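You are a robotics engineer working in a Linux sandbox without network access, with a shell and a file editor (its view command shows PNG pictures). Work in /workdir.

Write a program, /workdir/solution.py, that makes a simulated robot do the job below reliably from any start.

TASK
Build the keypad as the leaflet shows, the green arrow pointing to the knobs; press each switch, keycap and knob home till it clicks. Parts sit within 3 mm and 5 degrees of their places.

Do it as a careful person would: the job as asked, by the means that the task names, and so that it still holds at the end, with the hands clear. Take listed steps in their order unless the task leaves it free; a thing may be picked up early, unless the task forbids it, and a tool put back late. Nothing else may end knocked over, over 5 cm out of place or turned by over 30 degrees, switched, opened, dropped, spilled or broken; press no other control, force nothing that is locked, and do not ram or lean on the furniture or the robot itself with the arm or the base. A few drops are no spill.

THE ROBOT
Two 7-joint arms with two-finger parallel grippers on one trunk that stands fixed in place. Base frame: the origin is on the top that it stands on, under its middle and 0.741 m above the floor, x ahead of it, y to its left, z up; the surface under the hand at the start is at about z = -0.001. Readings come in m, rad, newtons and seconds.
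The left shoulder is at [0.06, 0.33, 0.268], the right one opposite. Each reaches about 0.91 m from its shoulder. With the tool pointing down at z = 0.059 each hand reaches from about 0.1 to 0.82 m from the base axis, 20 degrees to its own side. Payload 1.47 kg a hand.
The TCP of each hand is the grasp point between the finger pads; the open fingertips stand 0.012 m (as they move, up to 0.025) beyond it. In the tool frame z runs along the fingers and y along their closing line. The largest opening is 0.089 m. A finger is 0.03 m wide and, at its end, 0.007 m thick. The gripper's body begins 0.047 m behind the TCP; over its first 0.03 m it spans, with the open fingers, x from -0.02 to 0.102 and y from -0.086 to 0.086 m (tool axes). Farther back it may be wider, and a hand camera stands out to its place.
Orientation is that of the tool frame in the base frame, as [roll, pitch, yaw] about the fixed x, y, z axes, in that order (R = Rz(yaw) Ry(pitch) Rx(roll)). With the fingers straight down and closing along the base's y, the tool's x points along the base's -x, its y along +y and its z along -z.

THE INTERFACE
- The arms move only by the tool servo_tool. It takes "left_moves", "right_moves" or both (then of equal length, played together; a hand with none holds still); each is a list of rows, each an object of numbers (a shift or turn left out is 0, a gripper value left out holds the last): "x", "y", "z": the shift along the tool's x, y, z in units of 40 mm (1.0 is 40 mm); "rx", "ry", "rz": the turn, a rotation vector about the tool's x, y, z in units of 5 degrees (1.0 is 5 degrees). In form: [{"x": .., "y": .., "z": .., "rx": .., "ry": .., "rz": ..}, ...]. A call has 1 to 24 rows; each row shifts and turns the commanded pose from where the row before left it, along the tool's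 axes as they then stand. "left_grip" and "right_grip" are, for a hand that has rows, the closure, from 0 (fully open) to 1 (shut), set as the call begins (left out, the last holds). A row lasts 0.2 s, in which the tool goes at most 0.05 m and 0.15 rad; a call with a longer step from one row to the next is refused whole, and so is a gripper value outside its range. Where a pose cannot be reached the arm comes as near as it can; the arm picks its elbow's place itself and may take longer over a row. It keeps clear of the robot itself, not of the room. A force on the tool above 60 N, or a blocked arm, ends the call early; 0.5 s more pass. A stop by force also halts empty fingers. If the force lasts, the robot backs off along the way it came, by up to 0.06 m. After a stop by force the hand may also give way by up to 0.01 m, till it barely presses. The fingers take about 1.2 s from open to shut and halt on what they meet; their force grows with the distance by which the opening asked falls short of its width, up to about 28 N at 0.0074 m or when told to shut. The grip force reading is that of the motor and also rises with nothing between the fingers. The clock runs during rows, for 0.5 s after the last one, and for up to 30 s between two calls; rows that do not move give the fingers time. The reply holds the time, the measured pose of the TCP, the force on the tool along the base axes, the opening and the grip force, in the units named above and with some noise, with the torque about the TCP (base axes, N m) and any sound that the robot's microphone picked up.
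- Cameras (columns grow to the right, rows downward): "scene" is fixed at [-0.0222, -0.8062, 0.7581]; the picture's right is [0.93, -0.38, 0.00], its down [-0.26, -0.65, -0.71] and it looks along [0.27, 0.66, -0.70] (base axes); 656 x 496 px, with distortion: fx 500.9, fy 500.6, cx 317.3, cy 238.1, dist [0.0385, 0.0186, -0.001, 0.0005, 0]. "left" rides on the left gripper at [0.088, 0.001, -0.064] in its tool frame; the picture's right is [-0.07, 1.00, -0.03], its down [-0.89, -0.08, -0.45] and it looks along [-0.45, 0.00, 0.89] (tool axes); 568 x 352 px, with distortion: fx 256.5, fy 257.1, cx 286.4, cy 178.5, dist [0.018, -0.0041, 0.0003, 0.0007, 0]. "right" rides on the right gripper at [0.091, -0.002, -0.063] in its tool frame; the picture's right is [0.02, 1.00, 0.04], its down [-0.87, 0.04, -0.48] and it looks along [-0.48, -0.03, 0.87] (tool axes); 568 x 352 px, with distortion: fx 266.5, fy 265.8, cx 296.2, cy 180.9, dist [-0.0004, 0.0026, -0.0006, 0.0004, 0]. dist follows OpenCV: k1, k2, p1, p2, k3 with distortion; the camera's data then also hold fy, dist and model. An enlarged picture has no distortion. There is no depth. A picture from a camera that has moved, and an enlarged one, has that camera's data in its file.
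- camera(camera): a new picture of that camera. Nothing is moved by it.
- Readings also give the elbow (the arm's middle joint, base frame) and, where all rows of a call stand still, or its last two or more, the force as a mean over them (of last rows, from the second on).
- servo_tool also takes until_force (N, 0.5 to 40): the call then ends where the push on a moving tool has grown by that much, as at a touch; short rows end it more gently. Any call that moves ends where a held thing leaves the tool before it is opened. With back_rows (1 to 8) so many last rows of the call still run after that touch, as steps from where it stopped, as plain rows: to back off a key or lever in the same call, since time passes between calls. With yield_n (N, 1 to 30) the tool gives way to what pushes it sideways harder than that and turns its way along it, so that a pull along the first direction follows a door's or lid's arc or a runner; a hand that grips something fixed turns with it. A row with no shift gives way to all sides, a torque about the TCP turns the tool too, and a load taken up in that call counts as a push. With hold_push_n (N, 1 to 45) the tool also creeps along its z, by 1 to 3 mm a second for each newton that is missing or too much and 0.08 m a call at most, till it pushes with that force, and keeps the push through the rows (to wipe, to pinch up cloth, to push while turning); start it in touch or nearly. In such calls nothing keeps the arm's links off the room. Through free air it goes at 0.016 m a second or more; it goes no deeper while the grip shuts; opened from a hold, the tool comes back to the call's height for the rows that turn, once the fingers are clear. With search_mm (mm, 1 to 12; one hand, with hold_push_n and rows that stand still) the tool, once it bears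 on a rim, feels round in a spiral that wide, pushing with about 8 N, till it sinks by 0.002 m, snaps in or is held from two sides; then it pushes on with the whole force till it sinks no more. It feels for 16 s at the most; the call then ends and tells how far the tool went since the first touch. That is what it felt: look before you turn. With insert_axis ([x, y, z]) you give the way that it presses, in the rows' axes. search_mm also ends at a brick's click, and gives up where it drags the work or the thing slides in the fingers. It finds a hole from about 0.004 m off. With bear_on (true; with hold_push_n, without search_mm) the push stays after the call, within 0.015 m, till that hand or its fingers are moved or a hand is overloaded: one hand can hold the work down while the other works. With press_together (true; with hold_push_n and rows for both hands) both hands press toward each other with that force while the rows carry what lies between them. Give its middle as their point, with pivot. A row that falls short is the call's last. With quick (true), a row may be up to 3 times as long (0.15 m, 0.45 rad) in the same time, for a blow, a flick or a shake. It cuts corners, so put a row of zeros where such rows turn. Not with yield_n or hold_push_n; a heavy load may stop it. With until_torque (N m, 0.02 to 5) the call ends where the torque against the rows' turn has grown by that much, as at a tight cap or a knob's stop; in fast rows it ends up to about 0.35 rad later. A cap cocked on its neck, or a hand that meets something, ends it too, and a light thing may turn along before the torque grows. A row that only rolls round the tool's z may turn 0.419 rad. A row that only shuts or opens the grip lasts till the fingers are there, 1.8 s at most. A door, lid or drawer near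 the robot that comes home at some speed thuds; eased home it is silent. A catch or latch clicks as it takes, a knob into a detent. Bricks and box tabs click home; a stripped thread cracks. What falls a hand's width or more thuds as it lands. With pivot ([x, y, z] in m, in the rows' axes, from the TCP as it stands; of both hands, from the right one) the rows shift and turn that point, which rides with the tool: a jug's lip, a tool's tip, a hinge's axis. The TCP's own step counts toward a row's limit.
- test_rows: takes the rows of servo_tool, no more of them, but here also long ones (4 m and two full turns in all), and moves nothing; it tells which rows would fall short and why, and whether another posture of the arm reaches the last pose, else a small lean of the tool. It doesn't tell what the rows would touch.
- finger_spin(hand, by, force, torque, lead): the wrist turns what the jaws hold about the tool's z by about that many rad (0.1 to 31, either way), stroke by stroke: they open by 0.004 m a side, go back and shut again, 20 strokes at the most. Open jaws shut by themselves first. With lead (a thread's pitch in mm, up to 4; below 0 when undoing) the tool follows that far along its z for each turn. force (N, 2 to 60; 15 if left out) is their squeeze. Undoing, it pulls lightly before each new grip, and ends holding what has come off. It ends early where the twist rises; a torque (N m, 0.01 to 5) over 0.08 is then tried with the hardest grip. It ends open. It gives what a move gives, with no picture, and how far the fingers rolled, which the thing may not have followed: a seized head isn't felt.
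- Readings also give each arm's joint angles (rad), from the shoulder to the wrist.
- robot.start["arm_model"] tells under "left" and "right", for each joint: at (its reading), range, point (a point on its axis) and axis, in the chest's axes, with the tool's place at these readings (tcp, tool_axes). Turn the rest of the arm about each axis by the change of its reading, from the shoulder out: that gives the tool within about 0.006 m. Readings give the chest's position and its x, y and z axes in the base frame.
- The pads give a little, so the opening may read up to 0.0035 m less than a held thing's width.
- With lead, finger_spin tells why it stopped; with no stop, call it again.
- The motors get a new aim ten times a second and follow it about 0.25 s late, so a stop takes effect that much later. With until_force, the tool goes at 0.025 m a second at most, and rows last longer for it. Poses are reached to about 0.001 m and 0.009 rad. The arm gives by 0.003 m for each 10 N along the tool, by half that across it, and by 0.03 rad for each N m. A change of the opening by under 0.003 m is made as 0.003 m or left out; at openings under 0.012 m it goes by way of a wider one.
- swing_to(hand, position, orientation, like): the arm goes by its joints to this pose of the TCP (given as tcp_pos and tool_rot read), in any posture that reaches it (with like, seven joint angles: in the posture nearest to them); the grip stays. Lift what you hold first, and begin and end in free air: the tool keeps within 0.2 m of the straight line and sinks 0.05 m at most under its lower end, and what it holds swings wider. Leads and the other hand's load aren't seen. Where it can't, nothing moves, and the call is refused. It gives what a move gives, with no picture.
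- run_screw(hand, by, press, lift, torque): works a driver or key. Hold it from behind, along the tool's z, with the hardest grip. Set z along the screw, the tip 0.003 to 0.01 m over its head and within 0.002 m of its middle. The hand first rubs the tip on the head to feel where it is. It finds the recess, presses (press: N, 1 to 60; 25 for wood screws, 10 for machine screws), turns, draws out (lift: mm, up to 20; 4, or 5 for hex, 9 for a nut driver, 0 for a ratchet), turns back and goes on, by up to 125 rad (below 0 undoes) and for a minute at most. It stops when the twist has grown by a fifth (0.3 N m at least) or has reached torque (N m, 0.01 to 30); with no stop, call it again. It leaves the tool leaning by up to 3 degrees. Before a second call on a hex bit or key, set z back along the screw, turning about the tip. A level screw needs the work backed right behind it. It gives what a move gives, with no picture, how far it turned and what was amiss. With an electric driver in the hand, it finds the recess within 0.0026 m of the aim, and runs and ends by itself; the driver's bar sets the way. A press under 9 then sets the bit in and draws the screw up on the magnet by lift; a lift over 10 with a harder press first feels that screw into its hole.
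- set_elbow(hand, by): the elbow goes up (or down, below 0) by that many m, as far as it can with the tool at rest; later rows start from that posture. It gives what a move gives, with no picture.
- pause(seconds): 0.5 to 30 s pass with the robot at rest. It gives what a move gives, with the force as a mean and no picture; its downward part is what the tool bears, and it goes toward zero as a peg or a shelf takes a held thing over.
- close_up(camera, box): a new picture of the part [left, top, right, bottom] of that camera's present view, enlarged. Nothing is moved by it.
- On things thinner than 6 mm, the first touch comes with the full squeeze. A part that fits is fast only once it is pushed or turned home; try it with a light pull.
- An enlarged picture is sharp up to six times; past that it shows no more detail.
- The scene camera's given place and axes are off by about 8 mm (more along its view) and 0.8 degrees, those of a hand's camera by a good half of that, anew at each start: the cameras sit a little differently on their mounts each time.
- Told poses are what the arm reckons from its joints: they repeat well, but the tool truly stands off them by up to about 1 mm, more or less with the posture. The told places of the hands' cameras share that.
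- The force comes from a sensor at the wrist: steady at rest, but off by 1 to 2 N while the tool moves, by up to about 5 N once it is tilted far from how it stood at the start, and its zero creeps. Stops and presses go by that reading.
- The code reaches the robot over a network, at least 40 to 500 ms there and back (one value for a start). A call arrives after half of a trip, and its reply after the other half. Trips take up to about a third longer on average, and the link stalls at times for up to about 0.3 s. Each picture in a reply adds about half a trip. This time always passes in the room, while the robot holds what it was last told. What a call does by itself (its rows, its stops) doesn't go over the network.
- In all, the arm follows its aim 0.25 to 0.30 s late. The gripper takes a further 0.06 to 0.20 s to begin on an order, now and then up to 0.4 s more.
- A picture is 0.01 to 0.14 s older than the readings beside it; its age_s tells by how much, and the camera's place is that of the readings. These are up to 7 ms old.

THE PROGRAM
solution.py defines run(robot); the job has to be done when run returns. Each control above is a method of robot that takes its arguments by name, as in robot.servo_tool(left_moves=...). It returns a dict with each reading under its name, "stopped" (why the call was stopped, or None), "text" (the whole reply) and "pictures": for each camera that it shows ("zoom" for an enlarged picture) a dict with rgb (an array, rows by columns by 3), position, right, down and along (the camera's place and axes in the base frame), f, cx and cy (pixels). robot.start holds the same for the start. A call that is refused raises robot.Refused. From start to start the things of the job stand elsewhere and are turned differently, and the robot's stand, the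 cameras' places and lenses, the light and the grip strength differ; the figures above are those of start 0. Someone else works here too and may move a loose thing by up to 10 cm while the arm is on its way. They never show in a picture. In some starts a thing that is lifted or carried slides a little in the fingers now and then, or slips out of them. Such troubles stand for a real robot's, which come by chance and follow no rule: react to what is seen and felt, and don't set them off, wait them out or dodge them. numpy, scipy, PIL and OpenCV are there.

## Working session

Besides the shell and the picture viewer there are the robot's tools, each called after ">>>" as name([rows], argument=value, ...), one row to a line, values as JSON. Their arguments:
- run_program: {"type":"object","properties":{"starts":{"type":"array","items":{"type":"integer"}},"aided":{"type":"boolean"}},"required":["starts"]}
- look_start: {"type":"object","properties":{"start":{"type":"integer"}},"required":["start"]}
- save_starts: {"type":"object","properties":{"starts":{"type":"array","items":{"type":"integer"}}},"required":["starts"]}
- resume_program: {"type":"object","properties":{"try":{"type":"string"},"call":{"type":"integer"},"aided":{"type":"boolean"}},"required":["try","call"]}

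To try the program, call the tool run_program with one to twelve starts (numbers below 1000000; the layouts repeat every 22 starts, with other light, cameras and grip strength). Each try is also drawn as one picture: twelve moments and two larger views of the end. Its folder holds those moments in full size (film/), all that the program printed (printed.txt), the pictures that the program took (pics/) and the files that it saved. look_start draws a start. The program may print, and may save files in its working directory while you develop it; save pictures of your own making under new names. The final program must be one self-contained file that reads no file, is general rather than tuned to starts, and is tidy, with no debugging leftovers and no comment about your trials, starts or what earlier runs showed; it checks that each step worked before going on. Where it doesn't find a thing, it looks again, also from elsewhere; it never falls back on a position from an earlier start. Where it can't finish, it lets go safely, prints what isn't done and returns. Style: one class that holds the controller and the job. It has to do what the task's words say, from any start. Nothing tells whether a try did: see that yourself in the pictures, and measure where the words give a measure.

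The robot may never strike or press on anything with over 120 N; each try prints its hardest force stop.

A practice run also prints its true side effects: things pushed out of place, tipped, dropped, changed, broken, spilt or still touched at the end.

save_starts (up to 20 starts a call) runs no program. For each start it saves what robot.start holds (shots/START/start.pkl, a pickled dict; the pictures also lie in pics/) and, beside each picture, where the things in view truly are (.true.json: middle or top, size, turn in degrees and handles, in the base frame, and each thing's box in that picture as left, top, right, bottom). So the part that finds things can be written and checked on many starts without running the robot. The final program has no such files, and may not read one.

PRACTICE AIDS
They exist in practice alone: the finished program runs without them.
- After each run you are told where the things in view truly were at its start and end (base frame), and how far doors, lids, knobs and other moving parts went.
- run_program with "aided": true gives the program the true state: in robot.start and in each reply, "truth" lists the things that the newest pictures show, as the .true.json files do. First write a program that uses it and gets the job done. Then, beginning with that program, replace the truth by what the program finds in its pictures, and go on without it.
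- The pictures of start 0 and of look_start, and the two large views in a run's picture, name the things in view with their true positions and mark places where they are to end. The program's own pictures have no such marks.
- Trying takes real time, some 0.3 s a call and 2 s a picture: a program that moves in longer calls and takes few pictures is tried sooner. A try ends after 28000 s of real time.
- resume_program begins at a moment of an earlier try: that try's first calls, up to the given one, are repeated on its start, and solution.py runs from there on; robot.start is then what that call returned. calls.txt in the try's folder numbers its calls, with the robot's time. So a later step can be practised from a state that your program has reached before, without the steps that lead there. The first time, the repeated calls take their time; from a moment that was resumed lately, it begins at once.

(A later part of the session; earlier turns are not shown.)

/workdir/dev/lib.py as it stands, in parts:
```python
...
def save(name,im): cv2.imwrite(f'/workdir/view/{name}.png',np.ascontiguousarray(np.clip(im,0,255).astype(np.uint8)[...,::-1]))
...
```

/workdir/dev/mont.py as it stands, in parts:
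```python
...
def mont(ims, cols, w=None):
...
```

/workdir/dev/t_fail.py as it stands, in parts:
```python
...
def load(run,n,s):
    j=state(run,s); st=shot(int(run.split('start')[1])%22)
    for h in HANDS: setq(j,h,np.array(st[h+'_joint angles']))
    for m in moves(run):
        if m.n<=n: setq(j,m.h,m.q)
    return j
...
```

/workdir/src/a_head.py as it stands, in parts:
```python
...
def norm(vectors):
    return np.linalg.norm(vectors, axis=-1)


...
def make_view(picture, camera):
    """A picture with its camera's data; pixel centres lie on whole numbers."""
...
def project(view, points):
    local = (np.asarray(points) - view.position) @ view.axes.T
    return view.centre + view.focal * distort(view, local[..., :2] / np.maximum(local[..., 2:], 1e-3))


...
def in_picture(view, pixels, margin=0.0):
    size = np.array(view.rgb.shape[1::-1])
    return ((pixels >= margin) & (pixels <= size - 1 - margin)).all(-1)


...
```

>>> run_program(starts=[4400,4401,4402,4403,4404,4405,4406,4407,4408,4409,4410])

```text
start 4400: the program ran to its end; ended at 1150 s after 687 calls; force stops 0; side effects: none; picture: runs/030_start4400/film.png
truly, at the start (base frame, m): keypad case middle [0.093, -0.158, 0.017], turned -72.0 degrees; key switch middle [0.289, -0.05, 0.008], turned 49.0 degrees; purple keycap middle [0.362, -0.185, 0.006], turned -117.0 degrees; key switch middle [0.422, 0.284, 0.008], turned -129.0 degrees; green keycap middle [0.416, -0.093, 0.006], turned -91.0 degrees; key switch middle [0.427, 0.137, 0.008], turned -163.0 degrees; blue keycap middle [0.233, -0.375, 0.006], turned -27.0 degrees; key switch middle [0.335, -0.026, 0.008], turned 14.0 degrees; yellow keycap middle [0.297, -0.107, 0.006], turned -147.0 degrees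; key switch middle [0.416, -0.049, 0.008], turned 111.0 degrees; red keycap middle [0.295, -0.489, 0.006], turned 137.0 degrees; key switch middle [0.471, 0.214, 0.008], turned 114.0 degrees; white keycap middle [0.308, -0.152, 0.006], turned 24.0 degrees; key switch middle [0.175, 0.046, 0.008], turned 46.0 degrees; black keycap middle [0.449, -0.343, 0.006], turned -163.0 degrees; brass knob middle [0.374, -0.347, 0.008], turned -63.0 degrees
truly, at the end (base frame, m): keypad case middle [0.093, -0.161, 0.017], turned -72.0 degrees; purple keycap middle [0.098, -0.111, 0.034], turned 108.0 degrees; key switch middle [0.076, -0.183, 0.025], turned 108.0 degrees; green keycap middle [0.106, -0.134, 0.034], turned -72.0 degrees; key switch middle [0.061, -0.136, 0.025], turned -162.0 degrees; blue keycap middle [0.114, -0.158, 0.034], turned 18.0 degrees; key switch middle [0.114, -0.158, 0.025], turned 19.0 degrees; yellow keycap middle [0.053, -0.113, 0.034], turned 108.0 degrees; key switch middle [0.106, -0.134, 0.025], turned -162.0 degrees; red keycap middle [0.061, -0.136, 0.034], turned 17.0 degrees; key switch middle [0.068, -0.16, 0.025], turned 17.0 degrees; white keycap middle [0.068, -0.16, 0.034], turned 108.0 degrees; black keycap middle [0.076, -0.183, 0.034], turned -72.0 degrees; brass knob middle [0.129, -0.205, 0.032], turned -37.0 degrees; brass knob middle [0.088, -0.219, 0.032], turned -125.0 degrees; leaflet middle [0.582, -0.061, 0.138], turned -93.0 degrees
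The keypad is built.

start 4401: the program ran to its end; ended at 874 s after 586 calls; force stops 0; side effects: none; picture: runs/030_start4401/film.png
truly, at the start (base frame, m): keypad case middle [0.219, 0.15, 0.009], turned -104.0 degrees; key switch middle [0.335, 0.132, -0.001], turned -3.0 degrees; purple keycap middle [0.37, -0.002, -0.002], turned -34.0 degrees; key switch middle [0.433, 0.214, -0.001], turned 137.0 degrees; green keycap middle [0.205, 0.022, -0.002], turned -2.0 degrees; key switch middle [0.499, 0.332, -0.001], turned -55.0 degrees; black keycap middle [0.396, -0.194, -0.002], turned -4.0 degrees; key switch middle [0.253, 0.337, -0.001], turned -89.0 degrees; yellow keycap middle [0.295, -0.002, -0.002], turned 130.0 degrees; key switch middle [0.307, 0.235, -0.001], turned 10.0 degrees; white keycap middle [0.529, -0.193, -0.002], turned 174.0 degrees; key switch middle [0.39, 0.219, -0.001], turned -112.0 degrees; red keycap middle [0.375, -0.123, -0.002], turned 175.0 degrees; key switch middle [0.36, 0.052, -0.001], turned -78.0 degrees; blue keycap middle [0.174, -0.185, -0.002], turned 142.0 degrees; brass knob middle [0.27, -0.107, -0.001], turned -160.0 degrees
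truly, at the end (base frame, m): keypad case middle [0.228, 0.18, 0.009], turned -106.0 degrees; key switch middle [0.262, 0.221, 0.017], turned -16.0 degrees; purple keycap middle [0.262, 0.221, 0.027], turned -16.0 degrees; key switch middle [0.215, 0.22, 0.017], turned 164.0 degrees; green keycap middle [0.255, 0.196, 0.027], turned -106.0 degrees; key switch middle [0.201, 0.171, 0.017], turned -16.0 degrees; black keycap middle [0.248, 0.171, 0.027], turned -16.0 degrees; key switch middle [0.248, 0.171, 0.017], turned -106.0 degrees; yellow keycap middle [0.222, 0.245, 0.027], turned 165.0 degrees; key switch middle [0.208, 0.196, 0.017], turned 74.0 degrees; white keycap middle [0.215, 0.22, 0.027], turned 165.0 degrees; key switch middle [0.255, 0.196, 0.017], turned 164.0 degrees; red keycap middle [0.208, 0.196, 0.027], turned 164.0 degrees; key switch middle [0.222, 0.245, 0.017], turned -106.0 degrees; blue keycap middle [0.201, 0.171, 0.027], turned 164.0 degrees; brass knob middle [0.191, 0.134, 0.025], turned -148.0 degrees
The keypad is built.

start 4402: the program ran to its end; ended at 762 s after 599 calls; force stops 0; side effects: none; picture: runs/030_start4402/film.png
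truly, at the start (base frame, m): keypad case middle [0.181, 0.074, 0.016], turned -10.0 degrees; key switch middle [0.411, 0.144, 0.006], turned 36.0 degrees; black keycap middle [0.336, -0.02, 0.005], turned 102.0 degrees; key switch middle [0.249, 0.521, 0.006], turned -69.0 degrees; green keycap middle [0.281, -0.063, 0.005], turned 136.0 degrees; key switch middle [0.314, 0.168, 0.006], turned 64.0 degrees; white keycap middle [0.342, -0.171, 0.005], turned -82.0 degrees; key switch middle [0.339, 0.066, 0.006], turned 33.0 degrees; yellow keycap middle [0.384, -0.007, 0.005], turned 82.0 degrees; key switch middle [0.304, 0.127, 0.006], turned 51.0 degrees; purple keycap middle [0.38, -0.122, 0.005], turned -49.0 degrees; key switch middle [0.171, 0.22, 0.006], turned 53.0 degrees; blue keycap middle [0.284, -0.124, 0.005], turned -143.0 degrees; key switch middle [0.372, 0.158, 0.006], turned 5.0 degrees; red keycap middle [0.258, -0.314, 0.005], turned -111.0 degrees; brass knob middle [0.463, -0.277, 0.006], turned -156.0 degrees
truly, at the end (base frame, m): keypad case middle [0.181, 0.072, 0.016], turned -9.0 degrees; key switch middle [0.168, 0.05, 0.024], turned 81.0 degrees; black keycap middle [0.137, 0.101, 0.034], turned 81.0 degrees; key switch middle [0.193, 0.046, 0.024], turned -99.0 degrees; green keycap middle [0.162, 0.097, 0.034], turned -9.0 degrees; key switch middle [0.188, 0.093, 0.024], turned 81.0 degrees; white keycap middle [0.188, 0.093, 0.034], turned -10.0 degrees; key switch middle [0.142, 0.054, 0.024], turned -10.0 degrees; yellow keycap middle [0.117, 0.059, 0.034], turned 81.0 degrees; key switch middle [0.137, 0.101, 0.024], turned 81.0 degrees; purple keycap middle [0.142, 0.054, 0.034], turned -9.0 degrees; key switch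 middle [0.162, 0.097, 0.024], turned 81.0 degrees; blue keycap middle [0.168, 0.05, 0.034], turned 171.0 degrees; key switch middle [0.117, 0.059, 0.024], turned -9.0 degrees; red keycap middle [0.193, 0.046, 0.034], turned -100.0 degrees; brass knob middle [0.231, 0.04, 0.032], turned 150.0 degrees
The keypad is built.

start 4403: the program ran to its end; ended at 699 s after 548 calls; force stops 0; side effects: none; picture: runs/030_start4403/film.png
truly, at the start (base frame, m): keypad case middle [0.197, 0.063, 0.016], turned 81.0 degrees; key switch middle [0.203, 0.178, 0.007], turned -134.0 degrees; black keycap middle [0.306, -0.064, 0.005], turned 150.0 degrees; key switch middle [0.195, 0.313, 0.007], turned -6.0 degrees; green keycap middle [0.428, 0.08, 0.005], turned -122.0 degrees; key switch middle [0.367, 0.124, 0.007], turned 101.0 degrees; purple keycap middle [0.159, -0.146, 0.005], turned -99.0 degrees; key switch middle [0.444, 0.403, 0.007], turned 7.0 degrees; yellow keycap middle [0.386, -0.148, 0.005], turned 3.0 degrees; key switch middle [0.414, 0.145, 0.007], turned 155.0 degrees; blue keycap middle [0.363, 0.032, 0.005], turned -9.0 degrees; key switch middle [0.408, 0.437, 0.007], turned -140.0 degrees; white keycap middle [0.287, 0.129, 0.005], turned -92.0 degrees; key switch middle [0.287, 0.035, 0.007], turned -91.0 degrees; red keycap middle [0.327, 0.23, 0.005], turned -147.0 degrees; brass knob middle [0.325, -0.26, 0.007], turned -50.0 degrees
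truly, at the end (base frame, m): keypad case middle [0.198, 0.068, 0.016], turned 81.0 degrees; key switch middle [0.17, 0.025, 0.024], turned -98.0 degrees; black keycap middle [0.17, 0.025, 0.034], turned 171.0 degrees; key switch middle [0.224, 0.081, 0.024], turned 82.0 degrees; green keycap middle [0.174, 0.05, 0.034], turned 80.0 degrees; key switch middle [0.213, 0.005, 0.024], turned 81.0 degrees; purple keycap middle [0.178, 0.075, 0.034], turned -99.0 degrees; key switch middle [0.178, 0.075, 0.024], turned -9.0 degrees; yellow keycap middle [0.213, 0.005, 0.034], turned -9.0 degrees; key switch middle [0.216, 0.03, 0.024], turned 171.0 degrees; blue keycap middle [0.216, 0.03, 0.034], turned -8.0 degrees; key switch middle [0.22, 0.055, 0.024], turned -98.0 degrees; white keycap middle [0.22, 0.055, 0.034], turned -98.0 degrees; key switch middle [0.174, 0.05, 0.024], turned -8.0 degrees; red keycap middle [0.224, 0.081, 0.034], turned 172.0 degrees; brass knob middle [0.23, 0.119, 0.032], turned -35.0 degrees
The keypad is built.

start 4404: the program ran to its end; ended at 745 s after 585 calls; force stops 0; side effects: none; picture: runs/030_start4404/film.png
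truly, at the start (base frame, m): keypad case middle [0.36, -0.145, 0.012], turned -67.0 degrees; key switch middle [0.368, 0.041, 0.003], turned 162.0 degrees; blue keycap middle [0.398, -0.367, 0.001], turned 62.0 degrees; key switch middle [0.183, 0.268, 0.003], turned 176.0 degrees; green keycap middle [0.202, -0.098, 0.001], turned -167.0 degrees; key switch middle [0.412, 0.002, 0.003], turned -74.0 degrees; purple keycap middle [0.518, -0.372, 0.001], turned 156.0 degrees; key switch middle [0.431, 0.052, 0.003], turned -64.0 degrees; yellow keycap middle [0.3, -0.323, 0.001], turned 97.0 degrees; key switch middle [0.342, -0.022, 0.003], turned -69.0 degrees; red keycap middle [0.386, -0.292, 0.001], turned -100.0 degrees; key switch middle [0.226, 0.115, 0.003], turned -137.0 degrees; white keycap middle [0.313, 0.016, 0.001], turned 15.0 degrees; key switch middle [0.1, 0.168, 0.003], turned 0.0 degrees; black keycap middle [0.492, -0.275, 0.001], turned 107.0 degrees; brass knob middle [0.261, -0.214, 0.003], turned -90.0 degrees
truly, at the end (base frame, m): keypad case middle [0.358, -0.146, 0.012], turned -66.0 degrees; key switch middle [0.313, -0.101, 0.02], turned -156.0 degrees; blue keycap middle [0.359, -0.095, 0.03], turned 23.0 degrees; key switch middle [0.343, -0.17, 0.02], turned 113.0 degrees; green keycap middle [0.369, -0.118, 0.03], turned -66.0 degrees; key switch middle [0.359, -0.095, 0.02], turned -156.0 degrees; purple keycap middle [0.379, -0.141, 0.03], turned 114.0 degrees; key switch middle [0.379, -0.141, 0.02], turned -66.0 degrees; yellow keycap middle [0.313, -0.101, 0.03], turned 114.0 degrees; key switch middle [0.369, -0.118, 0.02], turned -66.0 degrees; red keycap middle [0.323, -0.124, 0.03], turned -67.0 degrees; white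 keycap middle [0.333, -0.147, 0.03], turned 23.0 degrees; black keycap middle [0.343, -0.17, 0.03], turned 114.0 degrees; brass knob middle [0.359, -0.205, 0.028], turned -88.0 degrees; brass knob middle [0.399, -0.187, 0.028], turned 92.0 degrees; leaflet middle [0.635, -0.069, 0.124], turned -71.0 degrees
The keypad is built.

start 4405: the program ran to its end; ended at 729 s after 483 calls; force stops 0; side effects: none; picture: runs/030_start4405/film.png
truly, at the start (base frame, m): keypad case middle [0.232, -0.102, 0.01], turned 3.0 degrees; key switch middle [0.251, 0.227, 0.0], turned -168.0 degrees; purple keycap middle [0.387, -0.062, -0.001], turned -57.0 degrees; key switch middle [0.392, -0.105, 0.0], turned 50.0 degrees; green keycap middle [0.232, -0.231, -0.001], turned 165.0 degrees; key switch middle [0.124, 0.006, 0.0], turned -178.0 degrees; black keycap middle [0.357, -0.467, -0.001], turned -48.0 degrees; key switch middle [0.401, -0.218, 0.0], turned 77.0 degrees; yellow keycap middle [0.294, -0.193, -0.001], turned 121.0 degrees; key switch middle [0.251, 0.28, 0.0], turned -32.0 degrees; white keycap middle [0.34, -0.197, -0.001], turned 44.0 degrees; key switch middle [0.104, 0.072, 0.0], turned 151.0 degrees; red keycap middle [0.388, -0.014, -0.001], turned -52.0 degrees; key switch middle [0.138, 0.251, 0.0], turned 170.0 degrees; blue keycap middle [0.447, -0.369, -0.001], turned 43.0 degrees; brass knob middle [0.337, 0.036, 0.0], turned 157.0 degrees
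truly, at the end (base frame, m): keypad case middle [0.232, -0.103, 0.01], turned 3.0 degrees; key switch middle [0.2, -0.127, 0.017], turned -177.0 degrees; purple keycap middle [0.185, -0.084, 0.027], turned -87.0 degrees; key switch middle [0.185, -0.084, 0.017], turned 3.0 degrees; green keycap middle [0.209, -0.083, 0.027], turned 3.0 degrees; key switch middle [0.234, -0.081, 0.017], turned -177.0 degrees; black keycap middle [0.234, -0.081, 0.027], turned 3.0 degrees; key switch middle [0.209, -0.083, 0.017], turned 3.0 degrees; yellow keycap middle [0.175, -0.129, 0.027], turned 93.0 degrees; key switch middle [0.224, -0.126, 0.017], turned 3.0 degrees; white keycap middle [0.2, -0.127, 0.027], turned 3.0 degrees; key switch middle [0.175, -0.129, 0.017], turned 93.0 degrees; red keycap middle [0.224, -0.126, 0.027], turned 3.0 degrees; key switch middle [0.249, -0.124, 0.017], turned -177.0 degrees; blue keycap middle [0.249, -0.124, 0.027], turned 4.0 degrees; brass knob middle [0.284, -0.079, 0.025], turned 160.0 degrees
The keypad is built.

start 4406: the program ran to its end; ended at 622 s after 457 calls; force stops 0; side effects: none; picture: runs/030_start4406/film.png
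truly, at the start (base frame, m): keypad case middle [0.339, 0.11, 0.017], turned -92.0 degrees; key switch middle [0.383, 0.492, 0.007], turned 50.0 degrees; black keycap middle [0.25, -0.041, 0.006], turned 94.0 degrees; key switch middle [0.161, 0.019, 0.007], turned 39.0 degrees; green keycap middle [0.312, -0.088, 0.006], turned 18.0 degrees; key switch middle [0.128, 0.149, 0.007], turned 91.0 degrees; white keycap middle [0.263, -0.215, 0.006], turned 2.0 degrees; key switch middle [0.38, 0.337, 0.007], turned 171.0 degrees; yellow keycap middle [0.207, 0.016, 0.006], turned -162.0 degrees; key switch middle [0.331, 0.281, 0.007], turned 120.0 degrees; purple keycap middle [0.446, -0.168, 0.006], turned 95.0 degrees; key switch middle [0.379, 0.281, 0.007], turned -133.0 degrees; blue keycap middle [0.185, -0.112, 0.006], turned 35.0 degrees; key switch middle [0.367, 0.426, 0.007], turned -47.0 degrees; red keycap middle [0.31, 0.231, 0.006], turned 80.0 degrees; brass knob middle [0.431, -0.24, 0.007], turned -103.0 degrees
truly, at the end (base frame, m): keypad case middle [0.336, 0.11, 0.017], turned -92.0 degrees; key switch middle [0.359, 0.157, 0.025], turned 88.0 degrees; black keycap middle [0.359, 0.157, 0.035], turned 88.0 degrees; green keycap middle [0.358, 0.132, 0.035], turned -92.0 degrees; white keycap middle [0.357, 0.106, 0.035], turned -2.0 degrees; key switch middle [0.312, 0.095, 0.025], turned 179.0 degrees; yellow keycap middle [0.314, 0.171, 0.035], turned 178.0 degrees; key switch middle [0.357, 0.106, 0.025], turned 88.0 degrees; purple keycap middle [0.313, 0.146, 0.035], turned 88.0 degrees; key switch middle [0.312, 0.12, 0.025], turned 179.0 degrees; blue keycap middle [0.312, 0.12, 0.035], turned -2.0 degrees; key switch middle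 [0.314, 0.171, 0.025], turned -1.0 degrees; red keycap middle [0.312, 0.095, 0.035], turned 88.0 degrees; brass knob middle [0.311, 0.056, 0.033], turned -100.0 degrees; brass knob middle [0.356, 0.054, 0.033], turned 45.0 degrees; leaflet middle [0.539, 0.151, 0.14], turned -83.0 degrees
The keypad is built.

start 4407: the program ran to its end; ended at 1654 s after 1015 calls; force stops 0; side effects: none; picture: runs/030_start4407/film.png
truly, at the start (base frame, m): keypad case middle [0.136, 0.03, 0.013], turned -65.0 degrees; key switch middle [0.041, 0.16, 0.003], turned -33.0 degrees; black keycap middle [0.332, -0.323, 0.002], turned 3.0 degrees; key switch middle [0.096, 0.205, 0.003], turned 32.0 degrees; green keycap middle [0.328, -0.379, 0.002], turned 122.0 degrees; key switch middle [0.214, 0.094, 0.003], turned -80.0 degrees; purple keycap middle [0.339, -0.247, 0.002], turned 119.0 degrees; key switch middle [0.138, 0.369, 0.003], turned 121.0 degrees; yellow keycap middle [0.271, 0.045, 0.002], turned 69.0 degrees; key switch middle [0.328, 0.109, 0.003], turned -87.0 degrees; blue keycap middle [0.254, -0.042, 0.002], turned -165.0 degrees; key switch middle [0.363, 0.287, 0.003], turned 71.0 degrees; white keycap middle [0.278, -0.075, 0.002], turned 65.0 degrees; key switch middle [0.226, 0.381, 0.003], turned -45.0 degrees; red keycap middle [0.244, -0.101, 0.002], turned -76.0 degrees; brass knob middle [0.277, -0.158, 0.003], turned -17.0 degrees
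truly, at the end (base frame, m): keypad case middle [0.136, 0.029, 0.013], turned -65.0 degrees; key switch middle [0.147, 0.059, 0.021], turned -65.0 degrees; black keycap middle [0.332, -0.323, 0.002], turned 3.0 degrees; key switch middle [0.1, 0.051, 0.021], turned 25.0 degrees; green keycap middle [0.328, -0.379, 0.002], turned 122.0 degrees; key switch middle [0.136, 0.082, 0.021], turned -65.0 degrees; purple keycap middle [0.339, -0.247, 0.002], turned 119.0 degrees; key switch middle [0.12, 0.004, 0.022], turned -61.0 degrees; yellow keycap middle [0.271, 0.045, 0.002], turned 69.0 degrees; key switch middle [0.089, 0.075, 0.021], turned -155.0 degrees; blue keycap middle [0.254, -0.042, 0.002], turned -165.0 degrees; key switch middle [0.157, 0.035, 0.021], turned 24.0 degrees; white keycap middle [0.278, -0.075, 0.002], turned 65.0 degrees; key switch middle [0.111, 0.028, 0.021], turned -155.0 degrees; red keycap middle [0.244, -0.101, 0.002], turned -76.0 degrees; brass knob middle [0.277, -0.158, 0.003], turned -17.0 degrees
Stopped: nowhere to be seen: switch. Not fitted: switch in seat 7, black in seat 1, green in seat 2, purple in seat 3, yellow in seat 4, blue in seat 5, white in seat 6, red in seat 7, knob in seat 8, knob in seat 9.

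start 4408: the program ran to its end; ended at 872 s after 671 calls; force stops 0; side effects: none; picture: runs/030_start4408/film.png
truly, at the start (base frame, m): keypad case middle [0.321, -0.002, 0.014], turned 72.0 degrees; key switch middle [0.455, 0.31, 0.005], turned -76.0 degrees; purple keycap middle [0.198, -0.088, 0.004], turned 7.0 degrees; key switch middle [0.216, 0.132, 0.005], turned -35.0 degrees; green keycap middle [0.269, 0.221, 0.004], turned 65.0 degrees; key switch middle [0.182, 0.264, 0.005], turned -76.0 degrees; red keycap middle [0.364, -0.299, 0.004], turned -133.0 degrees; key switch middle [0.381, -0.137, 0.005], turned -54.0 degrees; yellow keycap middle [0.43, 0.028, 0.004], turned -61.0 degrees; key switch middle [0.391, 0.455, 0.005], turned 4.0 degrees; black keycap middle [0.306, -0.199, 0.004], turned -45.0 degrees; key switch middle [0.315, 0.144, 0.005], turned -109.0 degrees; blue keycap middle [0.465, -0.231, 0.004], turned -58.0 degrees; key switch middle [0.258, 0.161, 0.005], turned -125.0 degrees; white keycap middle [0.382, 0.129, 0.004], turned 17.0 degrees; brass knob middle [0.224, -0.191, 0.005], turned 56.0 degrees
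truly, at the end (base frame, m): keypad case middle [0.322, -0.001, 0.014], turned 72.0 degrees; key switch middle [0.34, -0.016, 0.022], turned -108.0 degrees; purple keycap middle [0.288, -0.037, 0.031], turned 72.0 degrees; key switch middle [0.303, 0.008, 0.022], turned -18.0 degrees; green keycap middle [0.296, -0.015, 0.031], turned 72.0 degrees; key switch middle [0.348, 0.007, 0.022], turned -19.0 degrees; red keycap middle [0.303, 0.008, 0.031], turned -108.0 degrees; key switch middle [0.288, -0.037, 0.022], turned -18.0 degrees; yellow keycap middle [0.325, -0.062, 0.031], turned -108.0 degrees; key switch middle [0.333, -0.039, 0.022], turned 72.0 degrees; black keycap middle [0.333, -0.039, 0.031], turned -18.0 degrees; key switch middle [0.296, -0.015, 0.022], turned 162.0 degrees; blue keycap middle [0.34, -0.016, 0.031], turned -18.0 degrees; key switch middle [0.325, -0.062, 0.022], turned -108.0 degrees; white keycap middle [0.348, 0.007, 0.031], turned -18.0 degrees; brass knob middle [0.319, 0.055, 0.029], turned 53.0 degrees
The keypad is built.

start 4409: the program ran to its end; ended at 651 s after 448 calls; force stops 0; side effects: none; picture: runs/030_start4409/film.png
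truly, at the start (base frame, m): keypad case middle [0.27, -0.06, 0.014], turned -1.0 degrees; key switch middle [0.309, 0.065, 0.004], turned 36.0 degrees; purple keycap middle [0.25, -0.19, 0.003], turned 10.0 degrees; key switch middle [0.21, 0.398, 0.004], turned -77.0 degrees; green keycap middle [0.392, 0.122, 0.003], turned -24.0 degrees; key switch middle [0.466, 0.214, 0.004], turned 16.0 degrees; black keycap middle [0.284, -0.385, 0.003], turned 94.0 degrees; key switch middle [0.489, 0.169, 0.004], turned -85.0 degrees; yellow keycap middle [0.274, -0.222, 0.003], turned 58.0 degrees; key switch middle [0.243, 0.072, 0.004], turned 56.0 degrees; key switch middle [0.373, 0.2, 0.004], turned 84.0 degrees; red keycap middle [0.178, -0.235, 0.003], turned -106.0 degrees; key switch middle [0.42, 0.153, 0.004], turned -14.0 degrees; blue keycap middle [0.324, -0.152, 0.003], turned 95.0 degrees; brass knob middle [0.181, -0.299, 0.004], turned -64.0 degrees; brass knob middle [0.223, -0.133, 0.004], turned 157.0 degrees
truly, at the end (base frame, m): keypad case middle [0.269, -0.06, 0.014], turned -1.0 degrees; key switch middle [0.248, -0.038, 0.022], turned 0.0 degrees; purple keycap middle [0.223, -0.038, 0.032], turned 0.0 degrees; green keycap middle [0.248, -0.038, 0.032], turned -1.0 degrees; key switch middle [0.21, -0.082, 0.022], turned 90.0 degrees; black keycap middle [0.273, -0.039, 0.032], turned 179.0 degrees; key switch middle [0.285, -0.083, 0.022], turned 179.0 degrees; yellow keycap middle [0.21, -0.082, 0.032], turned 89.0 degrees; white keycap middle [0.235, -0.083, 0.032], turned -1.0 degrees; key switch middle [0.223, -0.038, 0.022], turned 89.0 degrees; red keycap middle [0.26, -0.083, 0.032], turned 180.0 degrees; key switch middle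 [0.235, -0.083, 0.022], turned -1.0 degrees; blue keycap middle [0.285, -0.083, 0.032], turned 90.0 degrees; brass knob middle [0.323, -0.084, 0.029], turned 170.0 degrees; brass knob middle [0.324, -0.039, 0.029], turned 167.0 degrees; leaflet middle [0.515, -0.087, 0.12], turned -95.0 degrees
The keypad is built.

start 4410: the program ran to its end; ended at 701 s after 510 calls; force stops 0; side effects: none; picture: runs/030_start4410/film.png
truly, at the start (base frame, m): keypad case middle [0.301, -0.034, 0.015], turned -12.0 degrees; key switch middle [0.127, 0.15, 0.006], turned 45.0 degrees; purple keycap middle [0.284, -0.27, 0.004], turned 67.0 degrees; key switch middle [0.111, 0.206, 0.006], turned 101.0 degrees; green keycap middle [0.222, 0.102, 0.004], turned 96.0 degrees; key switch middle [0.223, 0.062, 0.006], turned 88.0 degrees; black keycap middle [0.094, -0.209, 0.004], turned 42.0 degrees; key switch middle [0.33, -0.149, 0.006], turned 157.0 degrees; yellow keycap middle [0.298, 0.093, 0.004], turned 75.0 degrees; key switch middle [0.44, 0.316, 0.006], turned -93.0 degrees; white keycap middle [0.288, -0.17, 0.004], turned -21.0 degrees; key switch middle [0.186, 0.382, 0.006], turned -112.0 degrees; red keycap middle [0.232, -0.227, 0.004], turned 104.0 degrees; key switch middle [0.263, 0.083, 0.006], turned -86.0 degrees; blue keycap middle [0.379, -0.181, 0.004], turned -21.0 degrees; brass knob middle [0.429, -0.267, 0.006], turned 53.0 degrees
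truly, at the end (base frame, m): keypad case middle [0.307, -0.039, 0.015], turned -12.0 degrees; purple keycap middle [0.266, -0.01, 0.033], turned -12.0 degrees; key switch middle [0.293, -0.06, 0.023], turned 168.0 degrees; green keycap middle [0.29, -0.015, 0.033], turned -12.0 degrees; black keycap middle [0.314, -0.02, 0.033], turned -12.0 degrees; key switch middle [0.314, -0.02, 0.023], turned 78.0 degrees; yellow keycap middle [0.245, -0.05, 0.033], turned 78.0 degrees; key switch middle [0.266, -0.01, 0.023], turned -102.0 degrees; white keycap middle [0.269, -0.055, 0.033], turned -12.0 degrees; key switch middle [0.317, -0.065, 0.023], turned -102.0 degrees; red keycap middle [0.293, -0.06, 0.033], turned 78.0 degrees; key switch middle [0.29, -0.015, 0.023], turned -102.0 degrees; blue keycap middle [0.317, -0.065, 0.033], turned -102.0 degrees; brass knob middle [0.354, -0.072, 0.03], turned -26.0 degrees; brass knob middle [0.363, -0.03, 0.03], turned -10.0 degrees; leaflet middle [0.57, -0.019, 0.136], turned -97.0 degrees
The keypad is built.
```

```bash
cd /workdir; ls runs/030_start4407 runs/030_start4407/pics | head -12; ls runs/030_start4407/pics | wc -l; head -5 runs/030_start4407/calls.txt | cut -c1-250; grep -n "search_mm" runs/030_start4407/calls.txt | cut -c1-160; cat dev/lib.py | head -80; cat dev/spy.py dev/full.py
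```

```text
runs/030_start4407:
calls.txt
film
film.png
pics
printed.txt
solution.py

runs/030_start4407/pics:
000_left.json
000_left.png
000_right.json
1406
1 0.2 s close_up
2 0.7 s close_up
3 5.8 s test_rows
4 8.5 s servo_tool
5 8.8 s close_up
import glob, sys, pickle, json, os, time
sys.path.insert(0,'/workdir/dev'); from mont import mont
exec(compile(''.join(open(_f).read() for _f in sorted(glob.glob('/workdir/src/*.py'))),'/workdir/solution.py','exec'))
np.set_printoptions(suppress=True,linewidth=200,precision=3)
def shot(i): return pickle.load(open(f'/workdir/shots/{i}/start.pkl','rb'))
def truth(i):
    out=[]
    for f in glob.glob(f'/workdir/shots/{i%22}/pics/*.true.json')+glob.glob(f'/workdir/shots/{i%22}/extra*.json'):
        for t in json.load(open(f))['things']:
            if not any(t['centre']==o['centre'] for o in out): out.append(t)
    return out
def pics(run):
    f=open(glob.glob(f'/workdir/runs/{run}/pics.pkl')[0],'rb'); out=[]
    while True:
        try: p=pickle.load(f)
        except EOFError: return out
        p['rgb']=cv2.imdecode(p['rgb'],1); out.append(p)
def save(name,im): cv2.imwrite(f'/workdir/view/{name}.png',np.ascontiguousarray(np.clip(im,0,255).astype(np.uint8)[...,::-1]))
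def vw(p,mount=None):
    t=make_view(p,p.get('camera') or p.get('hand')); t.rgb=(t.rgb/p.get('white',1)).astype('f4')
    v=remounted(t,p['mount'] if mount is None else mount); v.told=t
    if p.get('frame') is not None: v.blinds=t.blinds=fingers(*p['frame'],p.get('gap',.03))
    return v
def draw(v,things,zoom=2,gain=1.3,crop=None,blinds=(),spacing=.6e-3,text=None):
    im=cv2.resize(np.clip(v.rgb*gain,0,255).astype('u1'),None,fx=zoom,fy=zoom,interpolation=cv2.INTER_CUBIC)
    if things:
        m=match_edges(v,things,.5e-3,spacing); s=support(m)
        for u,k in zip(project(v,m.points),s): cv2.circle(im,tuple((((u+.5)*zoom-.5)*16).round().astype(int).tolist()),12,(0,255,0) if k>.5 else (255,0,0),-1,cv2.LINE_AA,4)
    if crop:
        c=(project(v,in_room(things[0],(0,0,.008)))*zoom).astype(int) if things else np.array(im.shape[1::-1])//2; im=cv2.getRectSubPix(im,(crop,crop),tuple(map(float,c)))
    if text: cv2.putText(im,text,(3,14),0,.45,(255,255,0),1)
    return im
def carried(p):
    tcp,ax=p['frame']; return moved(body(*p['held'],p['scale']),tcp,ax,np.zeros(3))
import re
def moves(run):
    out=[]
    for l in open(f'/workdir/runs/{run}/log.txt'):
        m=re.match(r'(\d+) (\S+) ([lr]) t(\d+) \[(.*?)\].*\| q (\[.*\])',l)
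        if m: p=np.array(m[5].split(),float); out.append(Item(n=int(m[1]),who=m[2],h='left' if m[3]=='l' else 'right',pose=np.r_[p[:3]/1000,np.radians(p[3:])],q=np.array(eval(m[6]))))
    return out
def scatter(x,y,c,xr,yr,title='',cr=(-35,65)):
    im=np.full((330,440,3),255,'u1'); P=lambda a,b:(int(35+(a-xr[0])/(xr[1]-xr[0])*395),int(310-(b-yr[0])/(yr[1]-yr[0])*295))
    for a in np.linspace(*xr,9): cv2.line(im,P(a,yr[0]),P(a,yr[1]),(220,)*3); cv2.putText(im,'%g'%a,(P(a,0)[0]-12,324),0,.35,0)
    for b in np.linspace(*yr,9): cv2.line(im,P(xr[0],b),P(xr[1],b),(220,)*3); cv2.putText(im,'%g'%b,(2,P(0,b)[1]+4),0,.35,0)
    col=cv2.applyColorMap(np.uint8(np.clip((np.array(c)-cr[0])/(cr[1]-cr[0]),0,1)*255)[:,None],cv2.COLORMAP_JET)[:,0,::-1]
    for a,b,k in zip(x,y,col): cv2.circle(im,P(a,b),3,k.tolist(),-1)
    cv2.putText(im,title,(40,11),0,.4,0); return im
def setq(j,h,q):
    o,a=arm_frames(h,q); j.readings.update({h+'_joint angles':q,h+'_tcp_pos':o[6][0],h+'_tool_rot':Rotation.from_matrix(a[6][0]).as_euler('xyz')})
def state(run,n):
    r=Item(start=shot(0),Refused=KeyError); j=KeypadJob(r); vars(j).update(pickle.load(open(f'/workdir/runs/{run}/state_{n}.pkl','rb')))
    for m in moves(run):
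        if m.n<=n: setq(j,m.h,m.q)
    j.in_reach=lambda *a:True
    return j
def P(p): return np.r_[p[:3]*1000,np.degrees(wrap(p[3:]))].round().astype(int).tolist()
def crops(run,T,n0,count=12,size=60,dmin=3,px=300,gap=3,gain=1.4):
    ims=[]; last=0
    for p in pics(run):
        if p['n']>max(n0,last+gap) and len(ims)<count:
            v=vw(p); u=project(v,T)
            d=v.focal[0]/norm(T-v.position)*1e-3
            if in_picture(v,u,30) and d>dmin:
                im=cv2.getRectSubPix(np.clip(v.rgb*gain,0,255).astype('u1'),(int(d*size),int(d*size)),tuple(map(float,u)))
                im=cv2.resize(im,(px,px)); cv2.putText(im,str(p['n']),(3,14),0,.45,(255,255,0),1); ims.append(im); last=p['n']
    return ims

# ---- development wrapper: logs calls, keeps pictures
import pickle, time, traceback, copy
np.set_printoptions(suppress=True,linewidth=250,precision=4)
LOG=open('log.txt','w')
def log(*a): print(*a,file=LOG,flush=True)
def _f(v,d=1): return ' '.join(str(round(float(x),d)) for x in v)
def _p(p): return _f(np.r_[p[:3]*1000,np.degrees(wrap(p[3:]))])
class Spy:
    def __init__(s,r): s.r=r; s.start=r.start; s.Refused=r.Refused; s.n=0; s.truth=r.start.get('truth'); s.f=open('pics.pkl','wb'); s.tag=''; s.job=None
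    def __getattr__(s,name):
        def call(**kw):
            try: o=getattr(s.r,name)(**kw)
            except s.Refused as e: s.n+=1; log(s.n,'REFUSED',name,e); raise
            s.n+=1
            if o.get('truth'): s.truth=o['truth']
            who='/'.join([f.name for f in traceback.extract_stack()[-9:-1] if f.name not in('servo','move','look','wrapped','<genexpr>','persist','in_reach','route','follow','<lambda>')][-2:])
            if name=='test_rows':
                if 'every row' not in o['text'] or o['text'] not in vars(s).setdefault('texts',set()): vars(s).setdefault('texts',set()).add(o['text']); log(s.n,'test',who,o['text'][:330].replace('\n',' / '))
            elif name in('close_up','camera'):
                p=dict(list(o['pictures'].values())[0]); p['rgb']=cv2.imencode('.jpg',p['rgb'],[1,97,cv2.IMWRITE_JPEG_SAMPLING_FACTOR,cv2.IMWRITE_JPEG_SAMPLING_FACTOR_444])[1]; j=s.job
                pickle.dump(dict(p,n=s.n,camera=kw['camera'],tag=s.tag,who=who,truth=o.get('truth'),white=j.white,mount=j.mount[kw['camera']],table=j.table,scale=j.scale,case=j.case and (j.case.place,j.case.axes),gap=j.gap(kw['camera']) if kw['camera']!='scene' else 0,held=(lambda b:b and (b.kind,b.place,b.axes))(j.held.get(kw['camera'])),frame=j.frame(kw['camera']) if kw['camera']!='scene' else None,stacks=j.stacks),s.f); s.f.flush()
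                log(s.n,'pic',who,s.tag)
            else:
                h=kw.get('hand') or ('left' if 'left_moves' in kw else 'right')
                extra=[l[:200] for l in o['text'].split('\n') if not l.startswith(('clock','left_','right_','chest','hardest','stops so','head pan')) and 'joints allow' not in l]
                extra=['TOUCH' if 'as much as was asked' in l else 'SANK' if 'sank and bears' in l else l.replace('the '+h+' tool went since the first touch','went') for l in extra]
                if name=='set_elbow': extra=['ELBOW',kw['by'],s.job.readings[h+'_elbow'],o[h+'_elbow']]+extra
                p=pose_of(np.array(o[h+'_tcp_pos']),Rotation.from_euler('xyz',o[h+'_tool_rot']).as_matrix())
                log(s.n,who,h[0],'t%.0f'%o['clock'],'[%s]'%_p(p),'F',_f(o[h+'_force']),'g%.1f'%(o[h+'_finger_gap']*1000),*extra,'| q',o[h+'_joint angles'])
            return o
        return call

def _wrap(name,fmt,pre=None):
    cls=hasattr(KeypadJob,name); f=getattr(KeypadJob,name) if cls else globals()[name]
    def wrapped(*a,**k):
        if pre: pre(*a)
        try: o=f(*a,**k)
        except RuntimeError as e:
            if not getattr(e,'told',0): log('SETBACK',name,e); e.told=1
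            raise
        t=fmt and fmt(o,*a)
        if t: log('  #',name,t)
        return o
    if cls: setattr(KeypadJob,name,wrapped)
    else: globals()[name]=wrapped
def _b(b): return '%s [%s] yaw %.1f'%(b.kind,_f(b.place*1000),np.degrees(yaw_of(b)))+(' tip %.0f'%np.degrees(np.arccos(np.clip(b.axes[2,2],-1,1))) if b.axes[2,2]<.9995 else '')
def _state(j,*a):
    log('STEP',*a,'n',j.robot.n,'cpu %.0f'%time.process_time())
    d={k:v for k,v in vars(j).items() if k not in('robot','first_views','lens','readings')}
    d['calibrations']={h:Item(height=c.height,scale=c.scale) for h,c in j.calibrations.items()}
    pickle.dump(d,open('state_%d.pkl'%j.robot.n,'wb'))
def _rel(j,h): c=j.carried(h); k=np.argmin(norm(SEATS-on_body(j.case,c.place)[:2])); return _f((c.place-seated(j.case,k,c.kind).place)@turn('z',j.pose(h)[3])*1000)
_wrap('find_part',lambda o,*a:(o.likeness>.5 or len(a)>5 and a[5]==GLARE) and _b(o)+' like %.2f'%o.likeness)
_wrap('find_held',lambda o,v,b,ax:'%s d[%s] r[%s] like %.2f'%(o.kind,_f((middle_of(o)-middle_of(b))@ax*1000),_f(np.degrees(Rotation.from_matrix(o.axes@b.axes.T).as_rotvec()@ax)),o.likeness))
_wrap('fit_case',lambda o,*a:_b(o)+' like %.2f seen %d'%(o.likeness,o.seen))
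_wrap('fit_mount',lambda o,*a:'[%s] %s s %.4f dis %.2f n %d'%(_f(o[0]*1000),_b(o[1]),o[1].scale,o[2]*1000,len(a[0])))
_wrap('fit',None,_state)
_wrap('drag_clear',None,lambda j,p:log('DRAG',_b(p)))
def _pre(j,h,*path):
    s=j.pose(h); s[3]=path[0][3]-wrap(path[0][3]-s[3]); j._q=tracked_joints(h,j.joints(h),steps_along([s,*path],.045,.14)[None])[0,-1]; j._goal=path[-1]
def _post(o,j,h,*a):
    d=norm(arm_balls(h,j._q)-j.balls(h)).max()
    return d>.04 and norm(j.pose(h)[:3]-j._goal[:3])<.02 and 'SWERVE %s %.0f %s %s'%(h,d*1000,_f(j._q,2),_f(j.joints(h),2))
_wrap('move',_post,_pre)
_wrap('inspect',lambda *a:'OK')
_wrap('calibrate',None,lambda j,h:log('CAL',h))
_wrap('seek_parts',lambda o,j,*a:'PARTS missing %s'%dict(j.missing()),lambda j,*a:log('SEEK',dict(j.missing())))
_wrap('travel',lambda o,j,h,*s:not o and 'FAILED %s %s'%(h,_p(s[-1])))
_wrap('put_down',None,lambda j,h,*a:log('PUTDOWN',h))
_wrap('push_home',lambda o,j,h,*a:'PRESS %s %s %s t%.0f %s > %s'%(o,h[0],j.held[h].kind,np.degrees(j.pose(h)[4]),j._from,_rel(j,h)),lambda j,h,*a:vars(j).update(_from=_rel(j,h),_n=j.robot.n))
_press=KeypadJob.press
def wrapped(j,h,f,**k):
    if j.held[h]: j._from+=' > %s%s'%(_rel(j,h),' SEARCHED'*(j.robot.n>j._n+1))
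    n=j.robot.n; c=j.clicks; r=_press(j,h,f,**k); o=j.clicks>c
    if j.held[h]: j._from+=' push%d %s'%(j.robot.n-n,'' if o else 'NOCLICK')
    else: log('PRESS TOP',o,j.robot.n-n)
    return r
KeypadJob.press=wrapped
_wrap('go_halfway',lambda o,j,h,g:o and 'HALFWAY %s off %.2f'%(h,abs(j.joints(h)-likely_joints(h,j.pose(h))[0][0]).max()))
def run(robot):
    r=Spy(robot); j=r.job=KeypadJob(r)
    try: j.work(); log('DONE' if all(k in j.stacks[s] for s,k in j.steps()) else 'GAVE UP')
    except Exception: log('FAILED',traceback.format_exc())
```

View /workdir/runs/030_start4407/film.png

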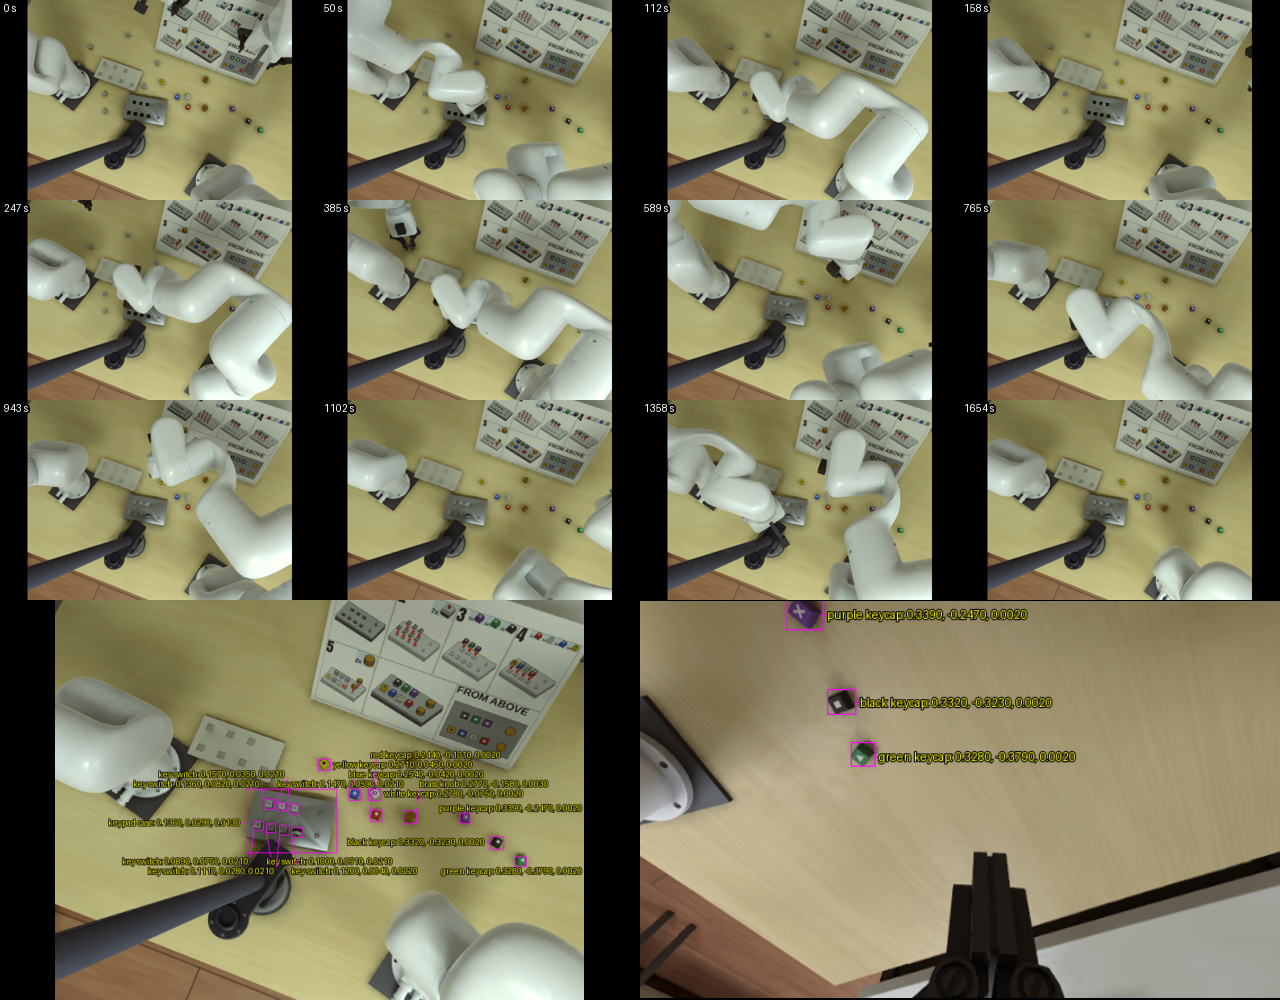

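```bash
cd /workdir; ls runs/030_start4407/pics | sed -n '7,14p'; cat runs/030_start4407/pics/$(ls runs/030_start4407/pics | grep json | sed -n 100p); cat >> dev/lib.py <<'EOF'
def fpics(run):
    out=[]
    for f in sorted(glob.glob(f'/workdir/runs/{run}/pics/*_zoom.json'),key=lambda f:int(os.path.basename(f).split('_')[0])):
        p=json.load(open(f)); p['n']=int(os.path.basename(f).split('_')[0]); p['file']=f[:-4]+'png'; out.append(p)
    return out
def fview(p):
    return make_view(dict(p,rgb=cv2.imread(p['file'])[...,::-1]),p.get('camera'))
def fcrops(run,T,n0,count=12,size=50,dmin=3,px=250,gap=0,gain=1.4):
    ims=[]; last=0
    for p in fpics(run):
        if p['n']>max(n0,last+gap) and len(ims)<count:
            v=fview(p); u=project(v,T); d=v.focal[0]/norm(T-v.position)*1e-3
            if in_picture(v,u,30) and d>dmin:
                im=cv2.getRectSubPix(np.clip(v.rgb*gain,0,255).astype('u1'),(int(d*size),int(d*size)),tuple(map(float,u)))
                im=cv2.resize(im,(px,px)); cv2.putText(im,str(p['n']),(3,14),0,.45,(255,255,0),1); ims.append(im); last=p['n']
    return ims
EOF
cat dev/mont.py; awk '$2>380 && $2<560' runs/030_start4407/calls.txt | awk '{printf "%s:%s:%s ",$1,$2,substr($4,1,2)}'
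```

```text
001_zoom.json
001_zoom.png
002_zoom.json
002_zoom.png
006_zoom.json
006_zoom.png
016_zoom.json
016_zoom.png
{"position": [0.3703, 0.007, 0.2812], "right": [0.2194, -0.9738, -0.0612], "down": [-0.8361, -0.22, 0.5025], "along": [-0.5027, -0.0591, -0.8624], "f": 1496.0, "cx": 1622.7, "cy": 214.7, "age_s": 0.032}import cv2, numpy as np, sys
def mont(ims, cols, w=None):
    if w: ims=[cv2.resize(i,(w,int(i.shape[0]*w/i.shape[1])),interpolation=cv2.INTER_AREA) for i in ims]
    H=max(i.shape[0] for i in ims); W=max(i.shape[1] for i in ims)
    rows=(len(ims)+cols-1)//cols
    out=np.zeros((rows*H,cols*W,3),np.uint8)
    for k,i in enumerate(ims):
        if i.ndim==2: i=np.dstack([i]*3)
        r,c=divmod(k,cols); out[r*H:r*H+i.shape[0],c*W:c*W+i.shape[1]]=i
    return out
if __name__=='__main__':
    out,cols,w=sys.argv[1],int(sys.argv[2]),int(sys.argv[3])
    ims=[]
    for f in sys.argv[4:]:
        i=cv2.imread(f)
        if w: i=cv2.resize(i,(w,int(i.shape[0]*w/i.shape[1])),interpolation=cv2.INTER_AREA)
        cv2.putText(i,f[-28:],(2,12),0,0.4,(0,255,255),1); ims.append(i)
    cv2.imwrite(out,mont(ims,cols))
253:380.6:se 254:380.9:cl 255:385.3:se 256:387.1:se 257:388.9:se 258:389.2:te 259:393.2:se 260:394.6:se 261:395.0:te 262:399.3:se 263:399.5:cl 264:399.9:cl 265:402.7:se 266:402.9:cl 267:403.3:cl 268:405.5:se 269:406.9:se 270:408.5:se 271:409.0:te 272:414.1:se 273:414.4:cl 274:420.1:se 275:421.9:se 276:423.8:se 277:424.1:te 278:427.9:se 279:428.2:cl 280:428.7:te 281:431.2:se 282:433.0:se 283:433.4:te 284:435.8:se 285:436.1:cl 286:437.4:se 287:442.2:se 288:443.2:se 289:444.6:se 290:446.3:se 291:446.6:cl 292:447.0:cl 293:449.1:te 294:452.5:se 295:452.8:te 296:457.1:se 297:457.3:cl 298:461.7:se 299:463.3:se 300:465.0:se 301:465.4:te 302:467.9:se 303:468.2:cl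 304:468.5:cl 305:470.1:cl 306:472.0:cl 307:473.8:cl 308:475.4:cl 309:477.2:cl 310:478.8:cl 311:480.4:cl 312:482.0:cl 313:483.8:cl 314:485.5:cl 315:487.0:cl 316:488.4:cl 317:490.9:te 318:496.4:se 319:496.7:cl 320:497.1:cl 321:498.9:cl 322:500.7:cl 323:502.5:cl 324:504.2:cl 325:505.8:cl 326:507.5:cl 327:509.0:cl 328:510.6:cl 329:512.3:cl 330:513.9:cl 331:515.3:cl 332:516.6:te 333:520.6:se 334:520.8:cl 335:521.2:cl 336:523.0:cl 337:524.6:cl 338:526.3:cl 339:529.6:cl 340:531.5:cl 341:533.3:cl 342:535.0:cl 343:536.8:cl 344:538.4:cl 345:540.0:cl 346:541.6:cl 347:543.2:cl 348:546.2:cl 349:547.8:cl 350:549.5:cl 351:551.1:cl 352:552.5:cl 353:554.1:cl 354:555.6:cl 355:557.1:cl 356:558.5:cl 
```

```bash
cd /workdir; cat > /tmp/t.py <<'EOF'
exec(open('/workdir/dev/lib.py').read())
ims=fcrops('030_start4407',np.array([.121,.004,.024]),296,count=10,dmin=1.5,size=60)+fcrops('030_start4407',np.array([.121,.004,.024]),420,count=10,dmin=4,gap=25,size=60)
save('a',mont(ims,5))
EOF
python /tmp/t.py
```

```text
(no output)
```

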